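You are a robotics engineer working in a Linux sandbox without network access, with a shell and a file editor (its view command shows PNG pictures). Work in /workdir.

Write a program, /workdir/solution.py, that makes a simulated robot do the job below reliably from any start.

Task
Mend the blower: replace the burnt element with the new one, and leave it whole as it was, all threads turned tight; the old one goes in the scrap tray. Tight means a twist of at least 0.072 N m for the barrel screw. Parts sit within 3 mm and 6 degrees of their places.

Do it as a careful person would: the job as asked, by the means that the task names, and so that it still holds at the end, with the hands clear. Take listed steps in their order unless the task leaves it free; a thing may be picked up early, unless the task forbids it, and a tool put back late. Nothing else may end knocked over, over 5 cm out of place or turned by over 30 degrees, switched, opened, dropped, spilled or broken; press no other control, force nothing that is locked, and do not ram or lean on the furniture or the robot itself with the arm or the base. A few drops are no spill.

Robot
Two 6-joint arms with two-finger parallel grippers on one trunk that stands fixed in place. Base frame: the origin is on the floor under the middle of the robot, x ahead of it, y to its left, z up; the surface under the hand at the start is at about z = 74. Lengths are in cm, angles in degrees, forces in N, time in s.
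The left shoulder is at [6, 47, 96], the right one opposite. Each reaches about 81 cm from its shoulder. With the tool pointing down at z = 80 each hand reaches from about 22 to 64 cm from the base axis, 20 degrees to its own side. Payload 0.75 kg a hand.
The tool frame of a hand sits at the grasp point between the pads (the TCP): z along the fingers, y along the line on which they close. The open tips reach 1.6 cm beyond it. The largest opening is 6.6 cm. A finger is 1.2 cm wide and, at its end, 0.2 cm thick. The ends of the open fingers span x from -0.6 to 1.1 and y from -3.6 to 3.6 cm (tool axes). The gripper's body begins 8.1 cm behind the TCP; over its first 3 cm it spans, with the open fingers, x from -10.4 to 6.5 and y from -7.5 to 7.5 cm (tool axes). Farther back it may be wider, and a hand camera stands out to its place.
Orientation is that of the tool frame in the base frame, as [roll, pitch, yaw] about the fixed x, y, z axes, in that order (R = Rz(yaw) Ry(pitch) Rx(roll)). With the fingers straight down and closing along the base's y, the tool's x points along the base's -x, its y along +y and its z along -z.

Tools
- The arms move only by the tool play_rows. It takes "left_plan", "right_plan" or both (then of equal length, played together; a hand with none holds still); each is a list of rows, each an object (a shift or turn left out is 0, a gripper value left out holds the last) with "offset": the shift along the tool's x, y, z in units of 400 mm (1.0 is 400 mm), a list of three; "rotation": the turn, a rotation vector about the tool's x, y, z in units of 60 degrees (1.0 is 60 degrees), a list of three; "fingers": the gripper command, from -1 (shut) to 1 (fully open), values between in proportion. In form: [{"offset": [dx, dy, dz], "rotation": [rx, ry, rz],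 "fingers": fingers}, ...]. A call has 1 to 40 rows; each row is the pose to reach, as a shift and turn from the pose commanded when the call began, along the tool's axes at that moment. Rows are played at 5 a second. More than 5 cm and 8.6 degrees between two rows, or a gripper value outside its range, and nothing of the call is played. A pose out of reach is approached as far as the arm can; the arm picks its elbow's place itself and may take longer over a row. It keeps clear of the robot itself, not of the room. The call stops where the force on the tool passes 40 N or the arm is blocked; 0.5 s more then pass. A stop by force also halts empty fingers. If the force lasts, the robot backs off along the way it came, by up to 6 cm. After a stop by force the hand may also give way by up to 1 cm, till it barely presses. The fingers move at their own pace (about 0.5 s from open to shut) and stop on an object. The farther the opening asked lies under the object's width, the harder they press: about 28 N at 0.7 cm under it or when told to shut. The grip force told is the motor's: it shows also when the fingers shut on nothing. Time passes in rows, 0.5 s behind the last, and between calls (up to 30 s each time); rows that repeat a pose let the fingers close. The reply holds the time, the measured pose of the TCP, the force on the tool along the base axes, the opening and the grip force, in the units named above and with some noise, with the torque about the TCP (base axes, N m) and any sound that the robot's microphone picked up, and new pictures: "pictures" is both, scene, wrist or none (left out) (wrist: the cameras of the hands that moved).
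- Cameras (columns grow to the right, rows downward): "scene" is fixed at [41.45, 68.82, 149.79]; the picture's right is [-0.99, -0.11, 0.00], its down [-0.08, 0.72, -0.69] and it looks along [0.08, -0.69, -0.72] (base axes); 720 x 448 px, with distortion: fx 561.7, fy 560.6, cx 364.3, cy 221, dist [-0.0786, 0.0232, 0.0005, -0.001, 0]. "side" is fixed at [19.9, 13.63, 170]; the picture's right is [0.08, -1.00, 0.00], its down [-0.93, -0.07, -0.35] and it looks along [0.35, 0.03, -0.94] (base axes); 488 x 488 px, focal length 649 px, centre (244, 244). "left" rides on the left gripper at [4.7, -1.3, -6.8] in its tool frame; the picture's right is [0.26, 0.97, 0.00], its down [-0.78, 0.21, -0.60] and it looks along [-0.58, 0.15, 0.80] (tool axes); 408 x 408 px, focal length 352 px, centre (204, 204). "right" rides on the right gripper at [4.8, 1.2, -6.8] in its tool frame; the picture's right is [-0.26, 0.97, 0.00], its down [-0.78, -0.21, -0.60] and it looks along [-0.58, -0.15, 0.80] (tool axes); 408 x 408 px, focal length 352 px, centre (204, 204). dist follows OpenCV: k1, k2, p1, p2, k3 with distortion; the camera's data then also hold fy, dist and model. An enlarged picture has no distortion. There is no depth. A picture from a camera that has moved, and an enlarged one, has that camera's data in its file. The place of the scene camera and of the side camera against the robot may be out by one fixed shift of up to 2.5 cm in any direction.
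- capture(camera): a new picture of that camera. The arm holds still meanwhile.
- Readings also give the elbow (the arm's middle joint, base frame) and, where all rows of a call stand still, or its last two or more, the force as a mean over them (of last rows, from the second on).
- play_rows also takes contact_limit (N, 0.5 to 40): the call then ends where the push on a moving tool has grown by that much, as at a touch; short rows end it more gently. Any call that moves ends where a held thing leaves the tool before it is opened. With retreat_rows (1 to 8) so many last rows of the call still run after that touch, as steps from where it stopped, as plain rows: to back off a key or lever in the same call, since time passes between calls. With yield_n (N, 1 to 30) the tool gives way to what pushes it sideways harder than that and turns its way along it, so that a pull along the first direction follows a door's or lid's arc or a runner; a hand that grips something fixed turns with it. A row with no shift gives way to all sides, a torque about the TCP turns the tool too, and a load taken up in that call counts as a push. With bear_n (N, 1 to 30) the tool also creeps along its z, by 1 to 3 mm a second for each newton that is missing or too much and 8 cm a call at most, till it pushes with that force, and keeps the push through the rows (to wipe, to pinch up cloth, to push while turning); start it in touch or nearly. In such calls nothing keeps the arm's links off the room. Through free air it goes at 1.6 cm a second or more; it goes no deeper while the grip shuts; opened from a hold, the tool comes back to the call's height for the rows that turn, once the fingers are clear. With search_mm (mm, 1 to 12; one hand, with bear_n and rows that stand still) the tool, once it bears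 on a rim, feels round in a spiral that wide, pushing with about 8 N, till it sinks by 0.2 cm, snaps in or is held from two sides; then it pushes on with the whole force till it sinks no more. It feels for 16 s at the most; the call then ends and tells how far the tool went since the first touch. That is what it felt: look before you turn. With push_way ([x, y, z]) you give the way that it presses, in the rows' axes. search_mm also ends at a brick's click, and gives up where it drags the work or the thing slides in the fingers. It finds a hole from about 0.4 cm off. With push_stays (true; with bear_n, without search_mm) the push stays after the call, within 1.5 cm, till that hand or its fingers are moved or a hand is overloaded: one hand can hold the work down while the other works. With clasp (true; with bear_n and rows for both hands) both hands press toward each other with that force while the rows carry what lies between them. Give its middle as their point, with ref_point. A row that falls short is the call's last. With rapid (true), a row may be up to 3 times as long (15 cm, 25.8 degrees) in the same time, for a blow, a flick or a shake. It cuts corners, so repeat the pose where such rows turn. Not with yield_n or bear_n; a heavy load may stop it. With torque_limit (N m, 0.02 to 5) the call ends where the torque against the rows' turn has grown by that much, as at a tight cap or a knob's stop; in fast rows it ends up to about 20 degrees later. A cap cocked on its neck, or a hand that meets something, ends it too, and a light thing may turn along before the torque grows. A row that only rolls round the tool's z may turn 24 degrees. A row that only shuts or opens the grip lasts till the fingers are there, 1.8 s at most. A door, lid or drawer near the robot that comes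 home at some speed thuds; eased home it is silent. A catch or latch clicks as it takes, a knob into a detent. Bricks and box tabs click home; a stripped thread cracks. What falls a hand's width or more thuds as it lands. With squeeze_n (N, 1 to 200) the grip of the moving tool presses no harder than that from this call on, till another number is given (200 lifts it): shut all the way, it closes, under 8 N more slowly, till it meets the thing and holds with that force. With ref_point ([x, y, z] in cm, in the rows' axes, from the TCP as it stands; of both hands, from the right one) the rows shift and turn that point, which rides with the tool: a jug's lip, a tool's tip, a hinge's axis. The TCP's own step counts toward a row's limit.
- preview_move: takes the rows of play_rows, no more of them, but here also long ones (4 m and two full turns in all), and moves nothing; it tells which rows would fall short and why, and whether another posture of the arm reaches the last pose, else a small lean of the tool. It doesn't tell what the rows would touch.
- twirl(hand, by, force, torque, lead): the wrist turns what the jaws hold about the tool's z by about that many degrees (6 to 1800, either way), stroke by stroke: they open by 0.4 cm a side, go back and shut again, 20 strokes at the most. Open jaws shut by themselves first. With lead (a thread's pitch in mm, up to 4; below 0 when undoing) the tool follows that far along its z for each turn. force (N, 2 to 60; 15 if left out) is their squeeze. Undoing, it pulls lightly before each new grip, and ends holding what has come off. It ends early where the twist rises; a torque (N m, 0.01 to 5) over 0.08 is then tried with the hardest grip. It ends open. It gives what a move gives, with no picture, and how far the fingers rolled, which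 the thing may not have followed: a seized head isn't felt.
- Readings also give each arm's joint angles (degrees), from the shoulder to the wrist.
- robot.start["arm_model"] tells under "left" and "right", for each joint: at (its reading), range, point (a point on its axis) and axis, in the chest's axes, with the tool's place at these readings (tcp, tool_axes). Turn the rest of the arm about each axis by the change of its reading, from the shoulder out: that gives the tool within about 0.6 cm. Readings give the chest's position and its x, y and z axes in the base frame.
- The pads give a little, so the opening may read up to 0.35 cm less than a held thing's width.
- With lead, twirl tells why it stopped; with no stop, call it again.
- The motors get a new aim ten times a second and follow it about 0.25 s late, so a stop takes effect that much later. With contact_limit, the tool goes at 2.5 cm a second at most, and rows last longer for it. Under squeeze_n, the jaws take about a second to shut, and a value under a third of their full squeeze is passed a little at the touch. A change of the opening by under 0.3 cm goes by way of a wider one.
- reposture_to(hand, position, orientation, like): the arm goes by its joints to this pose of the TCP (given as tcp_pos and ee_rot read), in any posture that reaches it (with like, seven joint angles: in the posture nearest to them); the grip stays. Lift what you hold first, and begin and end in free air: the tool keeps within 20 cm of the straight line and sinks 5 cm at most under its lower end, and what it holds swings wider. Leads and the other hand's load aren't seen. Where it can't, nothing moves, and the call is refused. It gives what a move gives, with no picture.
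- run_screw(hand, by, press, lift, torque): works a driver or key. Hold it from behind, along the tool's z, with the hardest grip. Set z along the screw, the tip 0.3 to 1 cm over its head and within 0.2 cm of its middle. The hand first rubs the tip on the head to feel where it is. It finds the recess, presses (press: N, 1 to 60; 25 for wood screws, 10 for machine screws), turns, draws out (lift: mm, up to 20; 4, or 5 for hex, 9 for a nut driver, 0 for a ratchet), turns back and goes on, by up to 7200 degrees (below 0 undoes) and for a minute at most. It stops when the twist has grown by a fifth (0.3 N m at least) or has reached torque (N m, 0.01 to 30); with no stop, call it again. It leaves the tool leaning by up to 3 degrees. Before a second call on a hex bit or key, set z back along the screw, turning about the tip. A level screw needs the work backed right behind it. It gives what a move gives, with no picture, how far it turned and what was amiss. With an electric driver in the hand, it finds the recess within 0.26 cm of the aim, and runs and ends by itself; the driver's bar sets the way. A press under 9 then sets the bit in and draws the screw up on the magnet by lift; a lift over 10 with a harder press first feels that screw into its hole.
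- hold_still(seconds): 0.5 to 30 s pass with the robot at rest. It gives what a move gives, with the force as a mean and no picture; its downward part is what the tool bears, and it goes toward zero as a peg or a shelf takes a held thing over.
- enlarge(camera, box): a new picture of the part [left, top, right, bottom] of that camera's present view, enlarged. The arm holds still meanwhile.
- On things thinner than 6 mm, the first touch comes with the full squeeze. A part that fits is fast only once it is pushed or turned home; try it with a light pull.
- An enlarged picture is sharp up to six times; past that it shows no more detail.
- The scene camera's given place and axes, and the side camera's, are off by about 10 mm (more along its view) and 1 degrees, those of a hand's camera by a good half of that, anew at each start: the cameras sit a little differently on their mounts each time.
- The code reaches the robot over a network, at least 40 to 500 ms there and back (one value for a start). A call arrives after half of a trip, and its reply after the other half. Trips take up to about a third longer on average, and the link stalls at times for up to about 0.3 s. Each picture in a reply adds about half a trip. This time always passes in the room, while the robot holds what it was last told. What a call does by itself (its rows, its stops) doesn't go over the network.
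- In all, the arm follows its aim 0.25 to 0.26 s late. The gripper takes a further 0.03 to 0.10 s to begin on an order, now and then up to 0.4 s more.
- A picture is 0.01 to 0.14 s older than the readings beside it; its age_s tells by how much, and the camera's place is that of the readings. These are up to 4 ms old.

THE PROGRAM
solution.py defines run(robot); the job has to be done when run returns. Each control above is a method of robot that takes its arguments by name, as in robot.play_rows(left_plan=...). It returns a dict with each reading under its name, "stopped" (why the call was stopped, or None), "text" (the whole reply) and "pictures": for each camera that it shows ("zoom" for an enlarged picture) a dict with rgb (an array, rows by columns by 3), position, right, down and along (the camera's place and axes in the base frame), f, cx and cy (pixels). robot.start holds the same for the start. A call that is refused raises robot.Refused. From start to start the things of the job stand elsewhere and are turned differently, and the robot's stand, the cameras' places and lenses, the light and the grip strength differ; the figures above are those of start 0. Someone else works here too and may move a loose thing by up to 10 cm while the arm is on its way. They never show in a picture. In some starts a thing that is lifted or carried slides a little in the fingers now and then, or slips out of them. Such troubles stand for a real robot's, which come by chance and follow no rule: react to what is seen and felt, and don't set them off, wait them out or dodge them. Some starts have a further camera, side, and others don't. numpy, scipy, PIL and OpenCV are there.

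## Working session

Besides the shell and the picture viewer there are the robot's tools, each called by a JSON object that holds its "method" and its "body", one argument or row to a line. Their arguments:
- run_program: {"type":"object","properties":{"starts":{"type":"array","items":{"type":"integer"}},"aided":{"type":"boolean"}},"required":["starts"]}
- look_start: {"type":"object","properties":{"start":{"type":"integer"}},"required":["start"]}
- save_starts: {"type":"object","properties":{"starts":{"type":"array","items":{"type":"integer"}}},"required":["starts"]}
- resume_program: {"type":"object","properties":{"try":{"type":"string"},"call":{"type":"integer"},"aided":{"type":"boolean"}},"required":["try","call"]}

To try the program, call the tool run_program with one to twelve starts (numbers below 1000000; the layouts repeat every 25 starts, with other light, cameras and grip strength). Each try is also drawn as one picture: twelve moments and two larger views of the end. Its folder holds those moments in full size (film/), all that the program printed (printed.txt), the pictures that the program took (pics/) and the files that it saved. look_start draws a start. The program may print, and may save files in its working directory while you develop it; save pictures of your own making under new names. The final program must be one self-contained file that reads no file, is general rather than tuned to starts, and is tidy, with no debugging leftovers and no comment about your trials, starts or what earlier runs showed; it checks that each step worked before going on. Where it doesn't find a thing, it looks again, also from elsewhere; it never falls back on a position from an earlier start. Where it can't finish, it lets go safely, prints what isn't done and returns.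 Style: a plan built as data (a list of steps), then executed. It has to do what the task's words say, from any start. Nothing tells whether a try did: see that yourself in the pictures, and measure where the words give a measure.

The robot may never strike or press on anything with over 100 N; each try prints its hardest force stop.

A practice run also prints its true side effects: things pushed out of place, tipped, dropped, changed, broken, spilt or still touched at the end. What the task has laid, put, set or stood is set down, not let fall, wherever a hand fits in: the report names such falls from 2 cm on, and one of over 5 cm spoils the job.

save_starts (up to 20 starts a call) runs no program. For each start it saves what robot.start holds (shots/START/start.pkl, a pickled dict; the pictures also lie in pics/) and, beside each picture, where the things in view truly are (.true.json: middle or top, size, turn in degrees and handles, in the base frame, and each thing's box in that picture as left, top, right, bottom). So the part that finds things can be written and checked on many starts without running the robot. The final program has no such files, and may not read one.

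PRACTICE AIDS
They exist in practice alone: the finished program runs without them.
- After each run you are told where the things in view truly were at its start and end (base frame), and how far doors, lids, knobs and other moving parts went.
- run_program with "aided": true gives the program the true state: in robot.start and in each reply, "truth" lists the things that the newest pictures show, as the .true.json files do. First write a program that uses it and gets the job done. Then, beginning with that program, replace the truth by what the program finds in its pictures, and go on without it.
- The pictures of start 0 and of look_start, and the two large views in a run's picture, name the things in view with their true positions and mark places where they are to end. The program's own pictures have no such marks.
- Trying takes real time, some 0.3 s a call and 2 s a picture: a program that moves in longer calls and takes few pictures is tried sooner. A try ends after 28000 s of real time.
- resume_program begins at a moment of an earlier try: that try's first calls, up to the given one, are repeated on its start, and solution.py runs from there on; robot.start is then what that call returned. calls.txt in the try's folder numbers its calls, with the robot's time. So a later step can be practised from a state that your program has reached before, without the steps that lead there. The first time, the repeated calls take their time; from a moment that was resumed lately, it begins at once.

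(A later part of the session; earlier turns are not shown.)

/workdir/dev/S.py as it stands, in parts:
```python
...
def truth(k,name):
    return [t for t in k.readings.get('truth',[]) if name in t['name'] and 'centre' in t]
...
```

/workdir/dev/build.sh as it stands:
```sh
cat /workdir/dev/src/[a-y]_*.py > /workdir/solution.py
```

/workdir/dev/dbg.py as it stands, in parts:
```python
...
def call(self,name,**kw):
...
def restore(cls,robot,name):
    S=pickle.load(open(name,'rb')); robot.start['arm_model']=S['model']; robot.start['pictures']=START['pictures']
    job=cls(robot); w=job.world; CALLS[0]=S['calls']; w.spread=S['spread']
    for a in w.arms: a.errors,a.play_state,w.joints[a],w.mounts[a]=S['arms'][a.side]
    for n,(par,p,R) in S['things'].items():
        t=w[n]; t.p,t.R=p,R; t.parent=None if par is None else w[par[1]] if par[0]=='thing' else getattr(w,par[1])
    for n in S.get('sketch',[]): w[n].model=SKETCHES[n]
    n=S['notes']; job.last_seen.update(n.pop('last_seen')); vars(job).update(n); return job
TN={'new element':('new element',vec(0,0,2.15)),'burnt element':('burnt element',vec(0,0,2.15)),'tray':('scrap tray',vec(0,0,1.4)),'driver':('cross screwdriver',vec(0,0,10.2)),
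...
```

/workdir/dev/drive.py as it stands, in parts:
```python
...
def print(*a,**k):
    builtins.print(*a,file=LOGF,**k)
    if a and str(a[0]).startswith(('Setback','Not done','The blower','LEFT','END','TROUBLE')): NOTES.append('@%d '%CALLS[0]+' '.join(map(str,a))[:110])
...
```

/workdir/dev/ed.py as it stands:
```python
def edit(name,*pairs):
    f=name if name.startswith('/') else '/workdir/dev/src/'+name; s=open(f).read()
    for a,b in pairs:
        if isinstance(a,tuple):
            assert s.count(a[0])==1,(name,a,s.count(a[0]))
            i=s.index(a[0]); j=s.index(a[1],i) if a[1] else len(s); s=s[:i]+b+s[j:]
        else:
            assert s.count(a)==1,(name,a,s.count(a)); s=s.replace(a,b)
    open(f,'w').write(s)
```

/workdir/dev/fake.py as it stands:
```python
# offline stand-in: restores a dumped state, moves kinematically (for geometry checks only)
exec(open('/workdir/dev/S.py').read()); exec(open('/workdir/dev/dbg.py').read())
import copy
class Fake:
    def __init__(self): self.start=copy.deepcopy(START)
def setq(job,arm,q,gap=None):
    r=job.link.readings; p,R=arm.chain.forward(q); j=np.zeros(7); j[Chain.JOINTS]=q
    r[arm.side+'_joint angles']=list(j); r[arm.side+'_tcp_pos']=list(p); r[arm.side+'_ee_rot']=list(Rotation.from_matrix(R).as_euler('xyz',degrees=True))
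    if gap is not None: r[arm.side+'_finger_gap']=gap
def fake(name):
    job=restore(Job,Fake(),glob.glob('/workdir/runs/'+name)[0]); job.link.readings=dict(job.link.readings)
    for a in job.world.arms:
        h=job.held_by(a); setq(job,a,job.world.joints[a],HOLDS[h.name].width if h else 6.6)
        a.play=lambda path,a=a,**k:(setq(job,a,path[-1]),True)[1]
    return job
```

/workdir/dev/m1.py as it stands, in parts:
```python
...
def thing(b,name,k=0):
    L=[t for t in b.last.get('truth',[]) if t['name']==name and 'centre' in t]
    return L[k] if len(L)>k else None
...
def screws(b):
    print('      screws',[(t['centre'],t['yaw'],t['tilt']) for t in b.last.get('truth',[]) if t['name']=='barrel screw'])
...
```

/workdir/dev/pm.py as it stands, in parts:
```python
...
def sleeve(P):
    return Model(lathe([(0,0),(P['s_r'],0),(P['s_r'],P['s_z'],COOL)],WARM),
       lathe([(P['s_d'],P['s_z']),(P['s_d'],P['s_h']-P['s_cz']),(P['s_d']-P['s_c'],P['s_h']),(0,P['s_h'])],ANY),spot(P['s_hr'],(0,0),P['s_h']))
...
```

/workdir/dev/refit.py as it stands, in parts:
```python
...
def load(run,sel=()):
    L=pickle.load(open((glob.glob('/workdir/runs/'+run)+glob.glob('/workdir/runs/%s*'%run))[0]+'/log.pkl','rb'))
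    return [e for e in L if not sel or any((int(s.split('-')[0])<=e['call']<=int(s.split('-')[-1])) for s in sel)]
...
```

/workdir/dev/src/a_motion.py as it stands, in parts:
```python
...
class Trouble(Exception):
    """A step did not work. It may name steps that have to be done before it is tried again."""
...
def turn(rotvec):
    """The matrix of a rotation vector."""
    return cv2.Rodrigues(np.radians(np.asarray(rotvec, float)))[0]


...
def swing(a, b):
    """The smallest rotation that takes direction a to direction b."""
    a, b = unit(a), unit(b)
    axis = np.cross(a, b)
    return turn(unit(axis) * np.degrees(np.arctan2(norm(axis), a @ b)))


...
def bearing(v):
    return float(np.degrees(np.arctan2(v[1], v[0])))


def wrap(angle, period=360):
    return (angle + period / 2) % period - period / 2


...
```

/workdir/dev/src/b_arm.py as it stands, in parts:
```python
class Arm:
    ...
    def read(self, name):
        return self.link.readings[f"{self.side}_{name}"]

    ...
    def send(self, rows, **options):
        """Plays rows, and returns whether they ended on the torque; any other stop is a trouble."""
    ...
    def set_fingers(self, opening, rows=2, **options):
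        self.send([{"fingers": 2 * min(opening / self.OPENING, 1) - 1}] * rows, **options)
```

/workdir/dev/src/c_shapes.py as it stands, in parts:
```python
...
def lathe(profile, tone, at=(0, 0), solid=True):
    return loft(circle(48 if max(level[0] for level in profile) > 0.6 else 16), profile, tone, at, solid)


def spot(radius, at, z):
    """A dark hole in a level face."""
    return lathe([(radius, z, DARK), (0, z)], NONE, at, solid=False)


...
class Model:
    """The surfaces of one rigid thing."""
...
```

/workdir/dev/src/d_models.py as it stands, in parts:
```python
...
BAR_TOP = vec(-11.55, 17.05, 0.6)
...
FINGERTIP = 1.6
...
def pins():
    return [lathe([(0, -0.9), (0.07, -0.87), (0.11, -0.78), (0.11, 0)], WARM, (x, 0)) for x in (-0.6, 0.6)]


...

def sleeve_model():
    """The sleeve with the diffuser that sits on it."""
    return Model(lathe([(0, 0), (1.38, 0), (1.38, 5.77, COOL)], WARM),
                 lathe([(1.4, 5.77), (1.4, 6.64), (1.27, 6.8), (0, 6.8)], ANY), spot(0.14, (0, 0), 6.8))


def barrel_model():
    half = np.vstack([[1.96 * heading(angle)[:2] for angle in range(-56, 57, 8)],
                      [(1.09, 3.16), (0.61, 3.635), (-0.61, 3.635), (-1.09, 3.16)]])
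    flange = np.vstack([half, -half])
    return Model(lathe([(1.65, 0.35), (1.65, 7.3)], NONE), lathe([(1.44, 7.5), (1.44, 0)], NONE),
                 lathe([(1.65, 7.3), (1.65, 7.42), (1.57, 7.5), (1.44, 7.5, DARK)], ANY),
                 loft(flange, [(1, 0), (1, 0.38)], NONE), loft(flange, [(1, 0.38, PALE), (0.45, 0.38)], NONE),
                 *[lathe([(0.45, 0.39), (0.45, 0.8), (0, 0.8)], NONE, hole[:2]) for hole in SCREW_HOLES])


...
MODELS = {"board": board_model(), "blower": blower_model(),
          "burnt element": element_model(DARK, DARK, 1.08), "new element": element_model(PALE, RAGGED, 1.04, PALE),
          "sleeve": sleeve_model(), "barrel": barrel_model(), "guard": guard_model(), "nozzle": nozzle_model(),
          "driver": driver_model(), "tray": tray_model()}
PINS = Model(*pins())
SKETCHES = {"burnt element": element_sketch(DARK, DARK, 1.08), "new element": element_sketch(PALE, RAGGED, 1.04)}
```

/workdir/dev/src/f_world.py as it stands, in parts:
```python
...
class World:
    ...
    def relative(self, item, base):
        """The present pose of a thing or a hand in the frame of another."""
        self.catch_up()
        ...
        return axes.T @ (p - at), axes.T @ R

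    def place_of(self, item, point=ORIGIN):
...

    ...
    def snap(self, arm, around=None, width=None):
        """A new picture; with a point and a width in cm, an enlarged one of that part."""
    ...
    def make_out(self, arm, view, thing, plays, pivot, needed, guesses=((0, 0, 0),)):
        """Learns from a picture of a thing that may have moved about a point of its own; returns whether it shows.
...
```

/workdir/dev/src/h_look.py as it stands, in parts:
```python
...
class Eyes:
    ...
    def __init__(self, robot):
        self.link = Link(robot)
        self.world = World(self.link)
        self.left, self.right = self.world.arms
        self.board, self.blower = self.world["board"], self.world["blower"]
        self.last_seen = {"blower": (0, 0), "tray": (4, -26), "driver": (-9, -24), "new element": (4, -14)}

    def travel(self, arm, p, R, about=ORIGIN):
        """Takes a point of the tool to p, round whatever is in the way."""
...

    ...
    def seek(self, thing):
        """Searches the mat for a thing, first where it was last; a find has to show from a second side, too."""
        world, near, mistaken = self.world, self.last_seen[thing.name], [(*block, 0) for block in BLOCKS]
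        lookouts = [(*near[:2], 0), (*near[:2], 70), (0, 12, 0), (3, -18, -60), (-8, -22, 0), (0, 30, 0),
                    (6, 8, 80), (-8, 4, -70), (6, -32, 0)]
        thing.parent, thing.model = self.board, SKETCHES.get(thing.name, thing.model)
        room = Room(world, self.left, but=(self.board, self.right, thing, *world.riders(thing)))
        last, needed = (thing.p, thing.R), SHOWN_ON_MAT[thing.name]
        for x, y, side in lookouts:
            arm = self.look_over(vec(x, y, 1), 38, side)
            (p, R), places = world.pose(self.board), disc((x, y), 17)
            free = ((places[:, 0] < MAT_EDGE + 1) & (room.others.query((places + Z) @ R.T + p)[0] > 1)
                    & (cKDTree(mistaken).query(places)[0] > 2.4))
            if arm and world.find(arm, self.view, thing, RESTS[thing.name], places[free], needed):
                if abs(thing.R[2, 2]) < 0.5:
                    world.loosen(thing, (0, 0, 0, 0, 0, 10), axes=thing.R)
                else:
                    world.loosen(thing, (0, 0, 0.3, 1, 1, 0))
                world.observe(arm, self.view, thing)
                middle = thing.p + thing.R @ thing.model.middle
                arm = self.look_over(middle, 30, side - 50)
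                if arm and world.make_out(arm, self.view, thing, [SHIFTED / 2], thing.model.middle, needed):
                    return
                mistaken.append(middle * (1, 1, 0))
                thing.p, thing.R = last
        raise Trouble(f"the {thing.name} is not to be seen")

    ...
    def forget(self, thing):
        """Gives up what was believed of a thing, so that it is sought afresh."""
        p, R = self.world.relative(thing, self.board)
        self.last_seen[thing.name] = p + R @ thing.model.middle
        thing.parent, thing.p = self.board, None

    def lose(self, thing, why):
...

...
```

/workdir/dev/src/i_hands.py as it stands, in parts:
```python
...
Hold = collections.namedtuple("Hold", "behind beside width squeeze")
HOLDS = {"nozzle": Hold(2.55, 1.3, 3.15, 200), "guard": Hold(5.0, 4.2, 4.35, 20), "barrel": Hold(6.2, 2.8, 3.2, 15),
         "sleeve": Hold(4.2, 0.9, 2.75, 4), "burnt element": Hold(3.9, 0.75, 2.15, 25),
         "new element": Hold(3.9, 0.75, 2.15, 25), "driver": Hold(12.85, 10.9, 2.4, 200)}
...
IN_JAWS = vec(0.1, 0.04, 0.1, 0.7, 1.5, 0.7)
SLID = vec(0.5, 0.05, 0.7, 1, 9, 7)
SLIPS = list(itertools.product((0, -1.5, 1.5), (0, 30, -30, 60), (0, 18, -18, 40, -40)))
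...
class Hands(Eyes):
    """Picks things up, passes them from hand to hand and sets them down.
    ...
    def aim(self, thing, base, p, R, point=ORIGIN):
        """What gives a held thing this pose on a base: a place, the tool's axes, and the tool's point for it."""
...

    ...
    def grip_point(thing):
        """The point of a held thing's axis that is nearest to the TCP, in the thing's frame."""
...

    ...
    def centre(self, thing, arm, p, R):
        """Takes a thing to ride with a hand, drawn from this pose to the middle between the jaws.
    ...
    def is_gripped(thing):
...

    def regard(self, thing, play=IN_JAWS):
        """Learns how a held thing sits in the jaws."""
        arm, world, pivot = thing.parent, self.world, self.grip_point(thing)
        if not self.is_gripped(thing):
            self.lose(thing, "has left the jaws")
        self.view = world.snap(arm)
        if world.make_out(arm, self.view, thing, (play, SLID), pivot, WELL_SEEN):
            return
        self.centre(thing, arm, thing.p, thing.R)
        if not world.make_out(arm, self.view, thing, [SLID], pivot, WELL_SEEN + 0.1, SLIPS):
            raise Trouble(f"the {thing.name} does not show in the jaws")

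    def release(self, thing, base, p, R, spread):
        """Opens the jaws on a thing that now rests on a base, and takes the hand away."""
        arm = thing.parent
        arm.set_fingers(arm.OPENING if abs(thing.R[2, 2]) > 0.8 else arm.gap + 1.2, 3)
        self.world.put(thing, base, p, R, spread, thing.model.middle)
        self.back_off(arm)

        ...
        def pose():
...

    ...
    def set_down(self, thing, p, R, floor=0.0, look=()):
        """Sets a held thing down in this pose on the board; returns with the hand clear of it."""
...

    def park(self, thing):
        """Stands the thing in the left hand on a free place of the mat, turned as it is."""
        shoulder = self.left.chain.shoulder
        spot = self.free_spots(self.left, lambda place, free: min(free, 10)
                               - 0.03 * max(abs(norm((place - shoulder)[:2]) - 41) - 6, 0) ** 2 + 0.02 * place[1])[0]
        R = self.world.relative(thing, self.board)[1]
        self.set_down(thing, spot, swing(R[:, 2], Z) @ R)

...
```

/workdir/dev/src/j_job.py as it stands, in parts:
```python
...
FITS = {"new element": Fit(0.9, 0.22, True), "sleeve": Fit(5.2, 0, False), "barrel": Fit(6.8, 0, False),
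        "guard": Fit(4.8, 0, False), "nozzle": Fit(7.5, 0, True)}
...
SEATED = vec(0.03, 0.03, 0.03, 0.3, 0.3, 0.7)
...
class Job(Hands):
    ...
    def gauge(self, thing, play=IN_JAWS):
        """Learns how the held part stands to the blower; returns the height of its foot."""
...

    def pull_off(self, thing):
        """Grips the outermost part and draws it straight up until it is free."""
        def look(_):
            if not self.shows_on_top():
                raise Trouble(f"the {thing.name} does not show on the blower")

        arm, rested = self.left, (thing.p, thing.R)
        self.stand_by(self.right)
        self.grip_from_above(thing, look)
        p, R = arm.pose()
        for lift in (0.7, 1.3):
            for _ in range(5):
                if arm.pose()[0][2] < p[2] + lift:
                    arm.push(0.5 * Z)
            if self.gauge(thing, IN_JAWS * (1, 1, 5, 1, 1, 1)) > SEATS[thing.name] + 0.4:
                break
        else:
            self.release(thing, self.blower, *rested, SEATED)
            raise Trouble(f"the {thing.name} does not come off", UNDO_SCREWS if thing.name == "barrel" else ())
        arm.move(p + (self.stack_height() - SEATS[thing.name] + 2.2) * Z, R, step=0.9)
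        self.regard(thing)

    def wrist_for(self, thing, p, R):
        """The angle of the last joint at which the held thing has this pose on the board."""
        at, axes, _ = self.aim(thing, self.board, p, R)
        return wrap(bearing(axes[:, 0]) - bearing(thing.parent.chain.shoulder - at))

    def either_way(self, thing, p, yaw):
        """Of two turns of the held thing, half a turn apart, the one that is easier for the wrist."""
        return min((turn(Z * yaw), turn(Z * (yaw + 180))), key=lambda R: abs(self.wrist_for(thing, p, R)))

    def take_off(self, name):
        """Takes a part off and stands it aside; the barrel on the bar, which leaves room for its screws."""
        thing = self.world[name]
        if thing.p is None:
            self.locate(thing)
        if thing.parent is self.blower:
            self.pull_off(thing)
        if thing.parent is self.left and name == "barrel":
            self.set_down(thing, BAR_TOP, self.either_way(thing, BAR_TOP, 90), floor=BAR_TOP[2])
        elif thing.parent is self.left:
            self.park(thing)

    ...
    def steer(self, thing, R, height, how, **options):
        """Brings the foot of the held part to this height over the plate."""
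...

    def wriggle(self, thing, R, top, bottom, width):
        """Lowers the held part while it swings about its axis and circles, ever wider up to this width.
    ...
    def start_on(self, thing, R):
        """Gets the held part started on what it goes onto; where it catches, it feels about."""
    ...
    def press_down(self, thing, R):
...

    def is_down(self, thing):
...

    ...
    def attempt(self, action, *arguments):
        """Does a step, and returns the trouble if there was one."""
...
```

```bash
cd /workdir; cat > /tmp/e.py <<'EOF'
exec(open('/workdir/dev/ed.py').read())
edit('d_models.py',(("def sleeve_model():","def barrel_model"),'''def diffuser():
    return [lathe([(1.4, 5.77), (1.4, 6.64), (1.27, 6.8), (0, 6.8)], ANY), spot(0.14, (0, 0), 6.8)]


def sleeve_model():
    """The sleeve with the diffuser that sits on it."""
    return Model(lathe([(0, 0), (1.38, 0), (1.38, 5.77, COOL)], WARM), *diffuser())


'''),
("PINS = Model(*pins())\n","PINS, DIFFUSER = Model(*pins()), Model(lathe([(0, 5.76), (1.4, 5.76), (1.4, 5.77)], ANY), *diffuser())\n"))
edit('i_hands.py',('''"barrel": Hold(6.2, 2.8, 3.2, 15),
         "sleeve": Hold(4.2, 0.9, 2.75, 4),''','''"barrel": Hold(6.2, 2.8, 3.2, 200),
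         "sleeve": Hold(4.2, 0.9, 2.7, 22),'''),
(("    def regard(self","    def release("),'''    def shows_in_jaws(self, thing, play=IN_JAWS):
        if not self.is_gripped(thing):
            self.lose(thing, "has left the jaws")
        self.view = self.world.snap(thing.parent)
        return self.world.make_out(thing.parent, self.view, thing, (play, SLID), self.grip_point(thing), WELL_SEEN)

    def regard(self, thing, play=IN_JAWS):
        """Learns how a held thing sits in the jaws, even if it has slipped far."""
        arm, pivot = thing.parent, self.grip_point(thing)
        if not self.shows_in_jaws(thing, play):
            self.centre(thing, arm, thing.p, thing.R)
            if not self.world.make_out(arm, self.view, thing, [SLID], pivot, WELL_SEEN + 0.1, SLIPS):
                raise Trouble(f"the {thing.name} does not show in the jaws")

'''),
('''    def park(self, thing):
        """Stands the thing in the left hand on a free place of the mat, turned as it is."""
''','''    def either_way(self, thing, p, yaw):
        """Of two turns of the held thing on the board, half a turn apart, the one that is easier for the wrist."""
        def wrist_angle(R):
            at, axes, _ = self.aim(thing, self.board, p, R)
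            return abs(wrap(bearing(axes[:, 0]) - bearing(thing.parent.chain.shoulder - at)))

        return min((turn(Z * yaw), turn(Z * (yaw + 180))), key=wrist_angle)

    def park(self, thing):
        """Stands the thing in the left hand on a free place; the barrel on the bar, where its screws hang free."""
        if thing.name == "barrel":
            return self.set_down(thing, BAR_TOP, self.either_way(thing, BAR_TOP, 90), floor=BAR_TOP[2])
'''))
edit('j_job.py',(("    def wrist_for(","    def take_off("),'''    def return_diffuser(self, sleeve):
        """If the sleeve has slid back and the fingertips have caught the diffuser alone, sets that on it again."""
        held = sleeve.p
        sleeve.model, sleeve.p = DIFFUSER, held + (DIFFUSER.top - HOLDS["sleeve"].behind + FINGERTIP - 0.5) * Z
        try:
            if not self.shows_in_jaws(sleeve, SLID):
                sleeve.p = held
                return
            self.start_on(sleeve, self.world.relative(sleeve, self.blower)[1], FITS["diffuser"], 0)
            self.press_down(sleeve, UPRIGHT)
        finally:
            sleeve.model = MODELS["sleeve"]
        self.release(sleeve, self.blower, ORIGIN, UPRIGHT, SEATED)
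        raise Trouble("the sleeve has slid out of the jaws")

'''),
('''        """Takes a part off and stands it aside; the barrel on the bar, which leaves room for its screws."""
''','''        """Takes a part off and stands it aside."""
'''),
('''        if thing.parent is self.left and name == "barrel":
            self.set_down(thing, BAR_TOP, self.either_way(thing, BAR_TOP, 90), floor=BAR_TOP[2])
        elif thing.parent is self.left:
''','''        if thing.parent is self.left:
'''),
('''R, step=0.9)
        self.regard(thing)
''','''R, step=0.9)
        if thing.name == "sleeve" and not self.shows_in_jaws(thing):
            self.return_diffuser(thing)
        self.regard(thing)
'''))
edit('j_job.py',('''            self.start_on(sleeve, self.world.relative(sleeve, self.blower)[1], FITS["diffuser"], 0)
            self.press_down(sleeve, UPRIGHT)
''','''            R = self.world.relative(sleeve, self.blower)[1]
            R = swing(R[:, 2], Z) @ R
            for width in (0.12, 0.2, 0.26):
                self.steer(sleeve, R, 1, Arm.go, step=0.7)
                self.gauge(sleeve)
                self.steer(sleeve, R, 0.9, Arm.settle, within=0.05)
                self.wriggle(sleeve, R, 0.75, -0.1, width)
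                if self.is_down(sleeve):
                    break
'''))
EOF
python3 /tmp/e.py; python3 dev/lint.py; cat > dev/x_dif.py <<'EOF'
def experiment(job):
    w=job.world; L=job.left; s=w['sleeve']; mv=Arm.move
    for slide in CFG['slides']:
        def move(self,p,R,about=ORIGIN,step=3.0):
            if step==0.9:
                Arm.move=mv; self.set_fingers(3.1,3); time.sleep(1); at=self.pose()[0]; at[2]=w.place_of(job.blower)[2]+4.2+slide
                self.go(at,R,within=.1,step=1); self.set_fingers(0,6); print('INJECTED',slide,self.gap)
            mv(self,p,R,about,step)
        Arm.move=move
        r=job.attempt('pull_off',s); job.link.call('capture',camera='left')
        builtins.print(slide,CALLS[0],r,L.gap,job.link.sounds[-2:],[(t['name'],t['centre'],t['tilt']) for t in truth(job.link,'sleeve')+truth(job.link,'diffuser')])
        if s.parent is not job.blower: break
EOF
echo '{"verb":1,"cap":4000,"exp":"x_dif.py","state":"081_start171/c833.pkl","slides":[3.7,3.4,4.0,3.7]}' > dev/cfg.json
```

```text
unused look_over None
2323 lines; longest 120 ; over 120: 0
```

{"method": "resume_program", "body": {
  "try": "081_start171",
  "call": 833,
  "aided": true
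}}

```text
start 171: the program ran to its end; ended at 1245 s after 163 calls; force stops 0; side effects: none; picture: runs/083_start171/film.png
truly, at the start (base frame, cm): ceramic diffuser middle [40.5, 19.0, 90.4], turned -90.0 degrees; steel barrel middle [40.5, 19.0, 88.1], turned -90.0 degrees; heat guard middle [40.5, 19.0, 87.3], turned -90.0 degrees; new element middle [33.7, 29.0, 76.0], turned 153.0 degrees; nozzle middle [40.5, 19.0, 93.5], turned -90.0 degrees; scrap tray top [46.0, -11.0, 75.3], turned -90.0 degrees; cross screwdriver middle [29.0, -5.0, 76.4], turned 90.0 degrees; hand blower middle [44.3, 19.0, 79.8], turned -90.0 degrees; scrap tray middle [46.0, -11.0, 76.3], turned -90.0 degrees; blower kit board middle [39.0, 19.0, 74.9], turned -90.0 degrees; blower leaflet middle [68.6, 12.4, 87.3], turned -88.0 degrees
truly, at the end (base frame, cm): mica sleeve middle [40.7, 18.8, 87.3], turned -72.0 degrees; ceramic diffuser middle [40.7, 18.8, 90.4], turned -96.0 degrees; steel barrel middle [29.1, 36.0, 79.3], turned 179.0 degrees; heat guard middle [50.7, 49.2, 77.8], turned -89.0 degrees; new element middle [33.9, 28.9, 76.1], turned 153.0 degrees; barrel screw middle [32.1, 36.0, 75.7], turned -160.0 degrees; nozzle middle [40.4, 55.1, 77.1], turned -90.0 degrees; scrap tray top [46.1, -11.1, 75.3], turned -90.0 degrees; hand blower middle [44.4, 18.8, 79.8], turned -90.0 degrees; blower kit board middle [39.1, 18.9, 74.9], turned -90.0 degrees; blower leaflet middle [68.6, 12.4, 87.3], turned -88.0 degrees; cross screwdriver middle [29.3, -5.0, 76.4], turned 89.0 degrees; scrap tray middle [46.1, -11.1, 76.3], turned -90.0 degrees
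3.7 864 the sleeve has slid out of the jaws 6.59 [] [('mica sleeve', [40.7, 18.8, 87.3], 0), ('ceramic diffuser', [40.8, 18.9, 90.4], 0)]
3.4 908 the sleeve has slid out of the jaws 6.59 [] [('mica sleeve', [40.6, 18.8, 87.3], 0), ('ceramic diffuser', [40.6, 18.8, 90.4], 0)]
4.0 955 the sleeve has slid out of the jaws 6.59 [] [('mica sleeve', [40.7, 18.9, 87.3], 0), ('ceramic diffuser', [40.6, 18.8, 90.4], 0)]
3.7 996 the sleeve has slid out of the jaws 6.59 [] [('mica sleeve', [40.7, 18.8, 87.3], 0), ('ceramic diffuser', [40.7, 18.8, 90.4], 0)]
@996 END call 996 real 246 wall 00:13:36 cpu 26 cwd /workdir/runs/083_start171 MB 221 {'play_rows': [107.0, 180.0,
```

```bash
cd /workdir; sed 's/  */ /g' runs/083_start171/log.txt | cut -c1-150 | grep -v "^STEP\|pull_off"; python3 - <<'EOF'
import pickle
L=pickle.load(open('/workdir/runs/083_start171/log.pkl','rb'))
print([(e['call'],[round(i[5],2) for i in e['items']]) for e in L if len(e['items'])<=2 and e['items'][0][0]=='sleeve'])
EOF
```

```text
wall 00:09:31
resumed /workdir/runs/081_start171/c833.pkl
 shut 845 left sleeve gap [2.67] h 4.20 off [ 0.01 0.05 -0. ] axis [ 0. -0. -1.]
 gauge 849 sleeve [ 0. -0.02 0.99] [ 0.11 -0.56 0.11] fit blo94 boa100 bur0 sle76 F [1.5, -1.8, -7.5]
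INJECTED 3.7 2.62
 gauge 858 sleeve [-0.06 -0.12 1.16] [-0.51 -0.14 -1.11] fit blo94 boa100 bur13 sle95 F [1.0, -0.7, 5.4]
 gauge 862 sleeve [ 0.17 -0.06 0.01] [-0.4 -0.45 -0.55] fit blo94 boa100 bur30 sle98 F [10.1, -8.5, -0.1]
 shut 876 left sleeve gap [2.67] h 4.08 off [ 0.01 -0.01 -0. ] axis [ 0. 0. -1.]
 gauge 880 sleeve [-0.02 -0.08 0.8 ] [-0.59 0.28 -0.01] fit blo92 boa100 bur0 sle80 F [1.7, -1.2, -6.9]
INJECTED 3.4 2.62
 gauge 890 sleeve [ 0.18 -0.01 1.22] [-0.8 -0.71 -2.17] fit blo99 boa99 bur10 sle92 F [1.2, -0.6, 3.5]
 gauge 898 sleeve [ 0.01 -0.04 0.63] [ 0.9 0.93 -2.61] fit blo100 boa100 bur17 sle59 F [10.6, -9.9, -0.1]
 gauge 901 sleeve [ 0.12 -0.13 0.42] [-0.78 -1.36 -1.36] fit blo97 boa100 bur15 sle93 F [11.7, -8.5, -0.9]
 gauge 906 sleeve [-0. -0.11 0.02] [-0.13 -0.1 -2.97] fit blo99 boa100 bur12 sle93 F [10.9, -9.8, 0.4]
 shut 919 left sleeve gap [2.67] h 4.18 off [ 0.02 -0.03 -0. ] axis [-0. -0. -1.]
 gauge 923 sleeve [-0.02 -0.04 0.81] [-0.03 -0.22 0.03] fit blo93 boa100 bur0 sle85 F [2.0, -0.6, -7.7]
INJECTED 4.0 2.65
 gauge 933 sleeve [-0.07 -0.19 1.06] [-0.54 1.35 8.27] fit blo93 boa100 bur34 sle84 F [9.6, -7.6, -0.4]
 gauge 938 sleeve [-0.39 0.21 0.54] [-0.05 -1.5 6.38] fit blo96 boa100 bur35 sle93 F [3.7, -4.2, 0.8]
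 gauge 943 sleeve [0.16 0.04 1. ] [-0.01 -1.23 7.37] fit blo94 boa100 bur25 sle95 F [-8.0, 6.1, -1.2]
 gauge 953 sleeve [ 0.15 -0.11 0.06] [-0.08 -0.77 7.28] fit blo95 boa100 bur30 sle92 F [9.3, -7.5, -1.0]
 shut 968 left sleeve gap [2.69] h 4.34 off [0.04 0.02 0. ] axis [ 0. 0. -1.]
 gauge 973 sleeve [-0.02 0. 1.13] [-0.33 -0.21 0.09] fit blo93 boa100 bur0 sle90 F [3.4, -2.3, -8.1]
INJECTED 3.7 2.62
 gauge 983 sleeve [ 0.08 -0.08 1.21] [-0.69 -0.4 1.2 ] fit blo100 boa100 bur16 sle97 F [1.4, -1.2, 3.9]
 gauge 994 sleeve [ 0.12 -0.14 0.02] [-0.44 -0.41 0.74] fit blo100 boa100 bur30 sle90 F [4.1, -3.0, -3.3]
END call 996 real 246 wall 00:13:36 cpu 26 cwd /workdir/runs/083_start171 MB 221 {'play_rows': [107.0, 180.0, 202.0], 'capture': [56.0, 36.0, 0.0]}
[(848, [0.79]), (854, [0.25, 0.34]), (855, [0.99]), (857, [0.93]), (861, [0.97]), (879, [0.79]), (886, [0.22, 0.31]), (887, [0.97]), (889, [0.92]), (897, [0.6, 0.6]), (900, [0.49, 0.92]), (905, [0.92]), (922, [0.85]), (929, [0.2, 0.32]), (930, [0.82]), (932, [0.83]), (937, [0.92]), (942, [0.96]), (952, [0.92]), (972, [0.87]), (979, [0.18, 0.27]), (980, [0.97]), (982, [0.97]), (993, [0.91])]
```

```bash
cd /workdir; cat > dev/x_wedge.py <<'EOF'
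def experiment(job):
    w=job.world; L=job.left; b=w['barrel']
    def scr(tag):
        job.link.call('capture',camera='left'); builtins.print(tag,CALLS[0],[(s[0],s[2]) for s in SCREWS],[(t['centre'],t['tilt']) for t in truth(job.link,'steel')]); return max(s[2] for s in SCREWS)
    def shake(amp,axis):
        rows=[{'offset':(vec(*axis)*amp*(k%2)/40).tolist()} for k in range(1,9)]; L.send(rows)
    # slid at the first lift
    bo=Hands.back_off
    def back_off(self,arm):
        Hands.back_off=bo; arm.set_fingers(3.6,3); p,R=arm.pose(); arm.go(p+2.4*Z,R); arm.set_fingers(0,6); bo(self,arm)
    Hands.back_off=back_off
    builtins.print(job.attempt('fetch',b,L)); scr('refetched')
    for k in range(CFG['n']):
        spot=vec(*[(-4,22,0),(2,18,0),(-3,26,0)][k%3]); R=w.relative(b,job.board)[1]; R=swing(R[:,2],Z)@R
        if k%2==0: job.set_down(b,spot,R)
        else:
            at,axes,about=job.aim(b,job.board,spot+3.5*Z,R); job.travel(L,at,axes,about); job.release(b,job.board,spot,R,SHIFTED)
        scr('on mat')
        r=job.attempt('fetch',b,L)
        if r: builtins.print(r); job.attempt('recover'); r=job.attempt('fetch',b,L)
        if r: builtins.print(r); break
        if scr('  lifted')>15:
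            for amp,axis in ((0.5,(1,0,0)),(0.5,(0,1,0)),(1.5,(0,0,-1)),(2,(1,0,0)),(2,(0,1,0))):
                shake(amp,axis)
                if scr('    shaken %s %s'%(amp,axis))<15: break
EOF
echo '{"verb":1,"cap":4000,"exp":"x_wedge.py","state":"081_start171/c833.pkl","n":8}' > dev/cfg.json
```

```text
(no output)
```

{"method": "resume_program", "body": {
  "try": "081_start171",
  "call": 833,
  "aided": true
}}

```text
start 171: the program ran to its end; ended at 1367 s after 297 calls; force stops 0; side effects: bl screw1 on the floor; bl barrel is still touched; picture: runs/084_start171/film.png
truly, at the start (base frame, cm): ceramic diffuser middle [40.5, 19.0, 90.4], turned -90.0 degrees; steel barrel middle [40.5, 19.0, 88.1], turned -90.0 degrees; heat guard middle [40.5, 19.0, 87.3], turned -90.0 degrees; new element middle [33.7, 29.0, 76.0], turned 153.0 degrees; nozzle middle [40.5, 19.0, 93.5], turned -90.0 degrees; scrap tray top [46.0, -11.0, 75.3], turned -90.0 degrees; cross screwdriver middle [29.0, -5.0, 76.4], turned 90.0 degrees; hand blower middle [44.3, 19.0, 79.8], turned -90.0 degrees; scrap tray middle [46.0, -11.0, 76.3], turned -90.0 degrees; blower kit board middle [39.0, 19.0, 74.9], turned -90.0 degrees; blower leaflet middle [68.6, 12.4, 87.3], turned -88.0 degrees
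truly, at the end (base frame, cm): mica sleeve middle [40.7, 18.8, 87.3], turned -90.0 degrees; ceramic diffuser middle [40.6, 18.9, 90.4], turned -90.0 degrees; steel barrel middle [42.2, 37.2, 81.4], turned -171.0 degrees; heat guard middle [50.7, 49.2, 77.8], turned -89.0 degrees; new element middle [33.9, 28.9, 76.1], turned 153.0 degrees; barrel screw middle [46.4, 37.7, 75.2], turned 166.0 degrees; nozzle middle [40.4, 55.1, 77.1], turned -90.0 degrees; scrap tray top [46.1, -11.1, 75.3], turned -90.0 degrees; hand blower middle [44.4, 18.8, 79.8], turned -90.0 degrees; blower kit board middle [39.1, 18.9, 74.9], turned -90.0 degrees; blower leaflet middle [68.6, 12.4, 87.3], turned -88.0 degrees; cross screwdriver middle [29.3, -5.0, 76.4], turned 89.0 degrees; scrap tray middle [46.1, -11.1, 76.3], turned -90.0 degrees; red heater lead middle [54.0, 77.0, 74.3]; red heater plug middle [64.4, 74.6, 74.7], turned -90.0 degrees
 [([46.4, 37.7, 75.2], 78), ([39.9, 36.9, 75.7], 54)] [([42.6, 36.5, 78.9], 10)]
the barrel is not where it was
  lifted 1032 [([46.4, 37.7, 75.2], 78), ([39.5, 36.7, 77.9], 53)] [([42.3, 36.3, 81.1], 10)]
    shaken 0.5 (1, 0, 0) 1034 [([46.4, 37.7, 75.2], 78), ([39.6, 36.8, 78.1], 53)] [([42.4, 36.4, 81.3], 10)]
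    shaken 0.5 (0, 1, 0) 1036 [([46.4, 37.7, 75.2], 78), ([40.1, 36.5, 78.4], 53)] [([42.8, 36.1, 81.6], 10)]
    shaken 1.5 (0, 0, -1) 1038 [([46.4, 37.7, 75.2], 78), ([40.3, 36.3, 79.0], 52)] [([42.9, 35.9, 82.2], 10)]
    shaken 2 (1, 0, 0) 1040 [([46.4, 37.7, 75.2], 78), ([39.9, 36.2, 77.9], 50)] [([42.6, 36.1, 81.1], 6)]
    shaken 2 (0, 1, 0) 1042 [([46.4, 37.7, 75.2], 78), ([39.9, 36.0, 77.4], 50)] [([42.7, 35.9, 80.6], 6)]
on mat 1046 [([46.4, 37.7, 75.2], 78)] [([35.4, 44.7, 78.6], 0)]
  lifted 1060 [([46.4, 37.7, 75.2], 78)] [([35.2, 44.7, 80.9], 0)]
    shaken 0.5 (1, 0, 0) 1062 [([46.4, 37.7, 75.2], 78)] [([35.3, 44.8, 81.1], 0)]
    shaken 0.5 (0, 1, 0) 1064 [([46.4, 37.7, 75.2], 78)] [([35.7, 44.6, 81.3], 0)]
    shaken 1.5 (0, 0, -1) 1066 [([46.4, 37.7, 75.2], 78)] [([35.9, 44.6, 81.8], 1)]
    shaken 2 (1, 0, 0) 1068 [([46.4, 37.7, 75.2], 78)] [([35.8, 44.6, 81.8], 1)]
    shaken 2 (0, 1, 0) 1070 [([46.4, 37.7, 75.2], 78)] [([35.8, 44.6, 81.3], 0)]
on mat 1080 [([46.4, 37.7, 75.2], 78)] [([36.7, 40.9, 78.6], 0)]
  lifted 1094 [([46.4, 37.7, 75.2], 78)] [([36.6, 40.9, 80.9], 0)]
    shaken 0.5 (1, 0, 0) 1096 [([46.4, 37.7, 75.2], 78)] [([36.7, 40.9, 81.2], 0)]
    shaken 0.5 (0, 1, 0) 1098 [([46.4, 37.7, 75.2], 78)] [([37.1, 40.8, 81.5], 1)]
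    shaken 1.5 (0, 0, -1) 1100 [([46.4, 37.7, 75.2], 78)] [([37.3, 40.7, 82.0], 2)]
    shaken 2 (1, 0, 0) 1102 [([46.4, 37.7, 75.2], 78)] [([36.6, 41.0, 81.5], 1)]
    shaken 2 (0, 1, 0) 1104 [([46.4, 37.7, 75.2], 78)] [([37.2, 40.8, 81.2], 0)]
on mat 1108 [([46.4, 37.7, 75.2], 78)] [([41.8, 37.2, 78.6], 0)]
  lifted 1120 [([46.4, 37.7, 75.2], 78)] [([41.7, 37.2, 81.1], 0)]
    shaken 0.5 (1, 0, 0) 1122 [([46.4, 37.7, 75.2], 78)] [([41.9, 37.4, 81.4], 0)]
    shaken 0.5 (0, 1, 0) 1124 [([46.4, 37.7, 75.2], 78)] [([42.3, 37.2, 81.7], 1)]
    shaken 1.5 (0, 0, -1) 1126 [([46.4, 37.7, 75.2], 78)] [([42.4, 37.1, 82.4], 2)]
    shaken 2 (1, 0, 0) 1128 [([46.4, 37.7, 75.2], 78)] [([42.1, 37.2, 81.9], 1)]
    shaken 2 (0, 1, 0) 1130 [([46.4, 37.7, 75.2], 78)] [([42.2, 37.2, 81.4], 1)]
@1130 END call 1130 real 353 wall 00:33:16 cpu 40 cwd /workdir/runs/084_start171 MB 227 {'play_rows': [187.0, 256.0,
```

```bash
cd /workdir; cut -c1-170 runs/084_start171/printed.txt | head -24; sed 's/  */ /g' runs/084_start171/log.txt | cut -c1-150 | head -14
```

```text
None
refetched 873 [([32.2, 36.0, 78.0], 0), ([25.9, 36.0, 78.0], 0)] [([29.0, 36.0, 81.8], 0)]
on mat 883 [([39.7, 40.9, 75.7], 0), ([33.5, 41.0, 75.7], 0)] [([36.7, 41.0, 78.6], 0)]
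  lifted 896 [([39.5, 41.0, 77.3], 1), ([33.3, 41.0, 77.4], 1)] [([36.5, 41.1, 81.1], 1)]
on mat 899 [([46.6, 37.9, 75.4], 98), ([39.6, 37.4, 75.6], 38)] [([42.6, 37.0, 78.6], 0)]
  lifted 914 [([46.3, 37.7, 75.2], 78), ([39.2, 37.2, 77.2], 1)] [([42.4, 37.1, 80.9], 1)]
    shaken 0.5 (1, 0, 0) 916 [([46.3, 37.7, 75.2], 78), ([39.3, 37.4, 77.4], 1)] [([42.5, 37.2, 81.1], 1)]
    shaken 0.5 (0, 1, 0) 918 [([46.3, 37.7, 75.2], 78), ([39.8, 37.2, 77.7], 0)] [([43.0, 37.0, 81.4], 0)]
    shaken 1.5 (0, 0, -1) 920 [([46.3, 37.7, 75.2], 78), ([40.1, 37.1, 78.3], 1)] [([43.2, 37.0, 82.1], 1)]
    shaken 2 (1, 0, 0) 922 [([46.3, 37.7, 75.2], 78), ([39.5, 37.1, 78.0], 0)] [([42.7, 37.0, 81.7], 0)]
    shaken 2 (0, 1, 0) 924 [([46.3, 37.7, 75.2], 78), ([39.7, 37.2, 77.4], 1)] [([43.0, 37.1, 81.2], 1)]
on mat 938 [([46.3, 37.7, 75.2], 78), ([35.0, 44.7, 75.6], 47)] [([37.8, 44.9, 78.6], 0)]
  lifted 950 [([46.3, 37.7, 75.2], 78), ([34.7, 44.7, 77.9], 48)] [([37.6, 44.9, 81.0], 0)]
    shaken 0.5 (1, 0, 0) 952 [([46.3, 37.7, 75.2], 78), ([34.8, 44.7, 78.0], 48)] [([37.6, 44.9, 81.1], 0)]
    shaken 0.5 (0, 1, 0) 954 [([46.3, 37.7, 75.2], 78), ([35.3, 44.7, 78.2], 48)] [([38.2, 44.9, 81.4], 1)]
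    shaken 1.5 (0, 0, -1) 956 [([46.3, 37.7, 75.2], 78), ([35.5, 44.5, 78.6], 47)] [([38.2, 44.7, 81.8], 1)]
    shaken 2 (1, 0, 0) 958 [([46.3, 37.7, 75.2], 78), ([35.4, 44.8, 78.6], 47)] [([38.1, 45.0, 81.7], 1)]
    shaken 2 (0, 1, 0) 960 [([46.3, 37.7, 75.2], 78), ([35.3, 44.7, 78.1], 48)] [([38.2, 44.9, 81.2], 0)]
on mat 964 [([46.3, 37.7, 75.2], 78), ([33.2, 40.7, 75.6], 48)] [([36.1, 40.9, 78.6], 0)]
  lifted 978 [([46.3, 37.7, 75.2], 78), ([32.9, 40.6, 78.0], 48)] [([35.8, 40.9, 81.0], 0)]
    shaken 0.5 (1, 0, 0) 980 [([46.3, 37.7, 75.2], 78), ([33.0, 40.7, 78.0], 48)] [([35.8, 40.9, 81.1], 0)]
    shaken 0.5 (0, 1, 0) 982 [([46.3, 37.7, 75.2], 78), ([33.5, 40.6, 78.3], 47)] [([36.3, 40.8, 81.4], 0)]
    shaken 1.5 (0, 0, -1) 984 [([46.3, 37.7, 75.2], 78), ([33.7, 40.5, 78.7], 47)] [([36.5, 40.8, 81.9], 1)]
    shaken 2 (1, 0, 0) 986 [([46.3, 37.7, 75.2], 78), ([33.3, 40.5, 78.5], 47)] [([36.1, 40.8, 81.6], 1)]
wall 00:27:25
resumed /workdir/runs/081_start171/c833.pkl
STEP - fetch <<run_path>.Thing object at 0x7fe1a9f24ef0> <<run_path>.Arm object at 0x7fe1aa195be0> call 833 t 1043.1 real 2
 > 833 pick_standing barrel
 shut 844 left barrel gap [3.19] h 6.14 off [-0.04 0.01 -0. ] axis [ 0. 0. -1.]
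 > 848 park barrel
 > 858 pick_standing barrel
 shut 870 left barrel gap [3.19] h 6.23 off [ 0. -0.01 0. ] axis [-0. -0. -1.]
STEP - fetch <<run_path>.Thing object at 0x7fe1a9f24ef0> <<run_path>.Arm object at 0x7fe1aa195be0> call 883 t 1094.3 real 79
 > 883 pick_standing barrel
 shut 893 left barrel gap [3.19] h 6.34 off [ 0.03 -0.03 -0. ] axis [-0. 0.01 -1. ]
STEP - fetch <<run_path>.Thing object at 0x7fe1a9f24ef0> <<run_path>.Arm object at 0x7fe1aa195be0> call 899 t 1111.5 real 104
 > 899 pick_standing barrel
 shut 911 left barrel gap [3.19] h 6.22 off [-0.05 0.03 -0. ] axis [-0. -0. -1.]
```

```bash
cd /workdir; cat > /tmp/e.py <<'EOF'
exec(open('/workdir/dev/ed.py').read())
edit('h_look.py',('''        self.last_seen = {"blower": (0, 0), "tray": (4, -26), "driver": (-9, -24), "new element": (4, -14)}
''','''        # The spot of the board at which the camera is first aimed in the search for each thing.
        self.look_first = {"blower": (0, 0), "tray": (4, -26), "driver": (-9, -24), "new element": (4, -14)}
'''),('self.last_seen[thing.name], [','self.look_first[thing.name], ['),('self.last_seen[thing.name] = p','self.look_first[thing.name] = p'))
edit('/workdir/dev/dbg.py',("job.last_seen.update(n.pop('last_seen'))","job.look_first.update(n.pop('last_seen',None) or n.pop('look_first'))"))
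EOF
python3 /tmp/e.py; grep -n last_seen dev/src/* dev/fake.py; python3 dev/lint.py; cp -r dev/src dev/src_bak9; sh dev/build.sh; python3 -c "
import importlib.util,time
t=time.time(); s=importlib.util.spec_from_file_location('s','/workdir/solution.py'); m=importlib.util.module_from_spec(s); s.loader.exec_module(m); print(len(m.PLAN),time.time()-t)"; grep -n "open(\|truth\|import " solution.py; echo '{"verb":1,"cap":4000}' > dev/cfg.json
```

```text
unused look_over None
2324 lines; longest 120 ; over 120: 0
24 0.46249914169311523
5:import collections
6:import functools
7:import itertools
9:import cv2
10:import numpy as np
11:from scipy.spatial import cKDTree
12:from scipy.spatial.transform import Rotation
```

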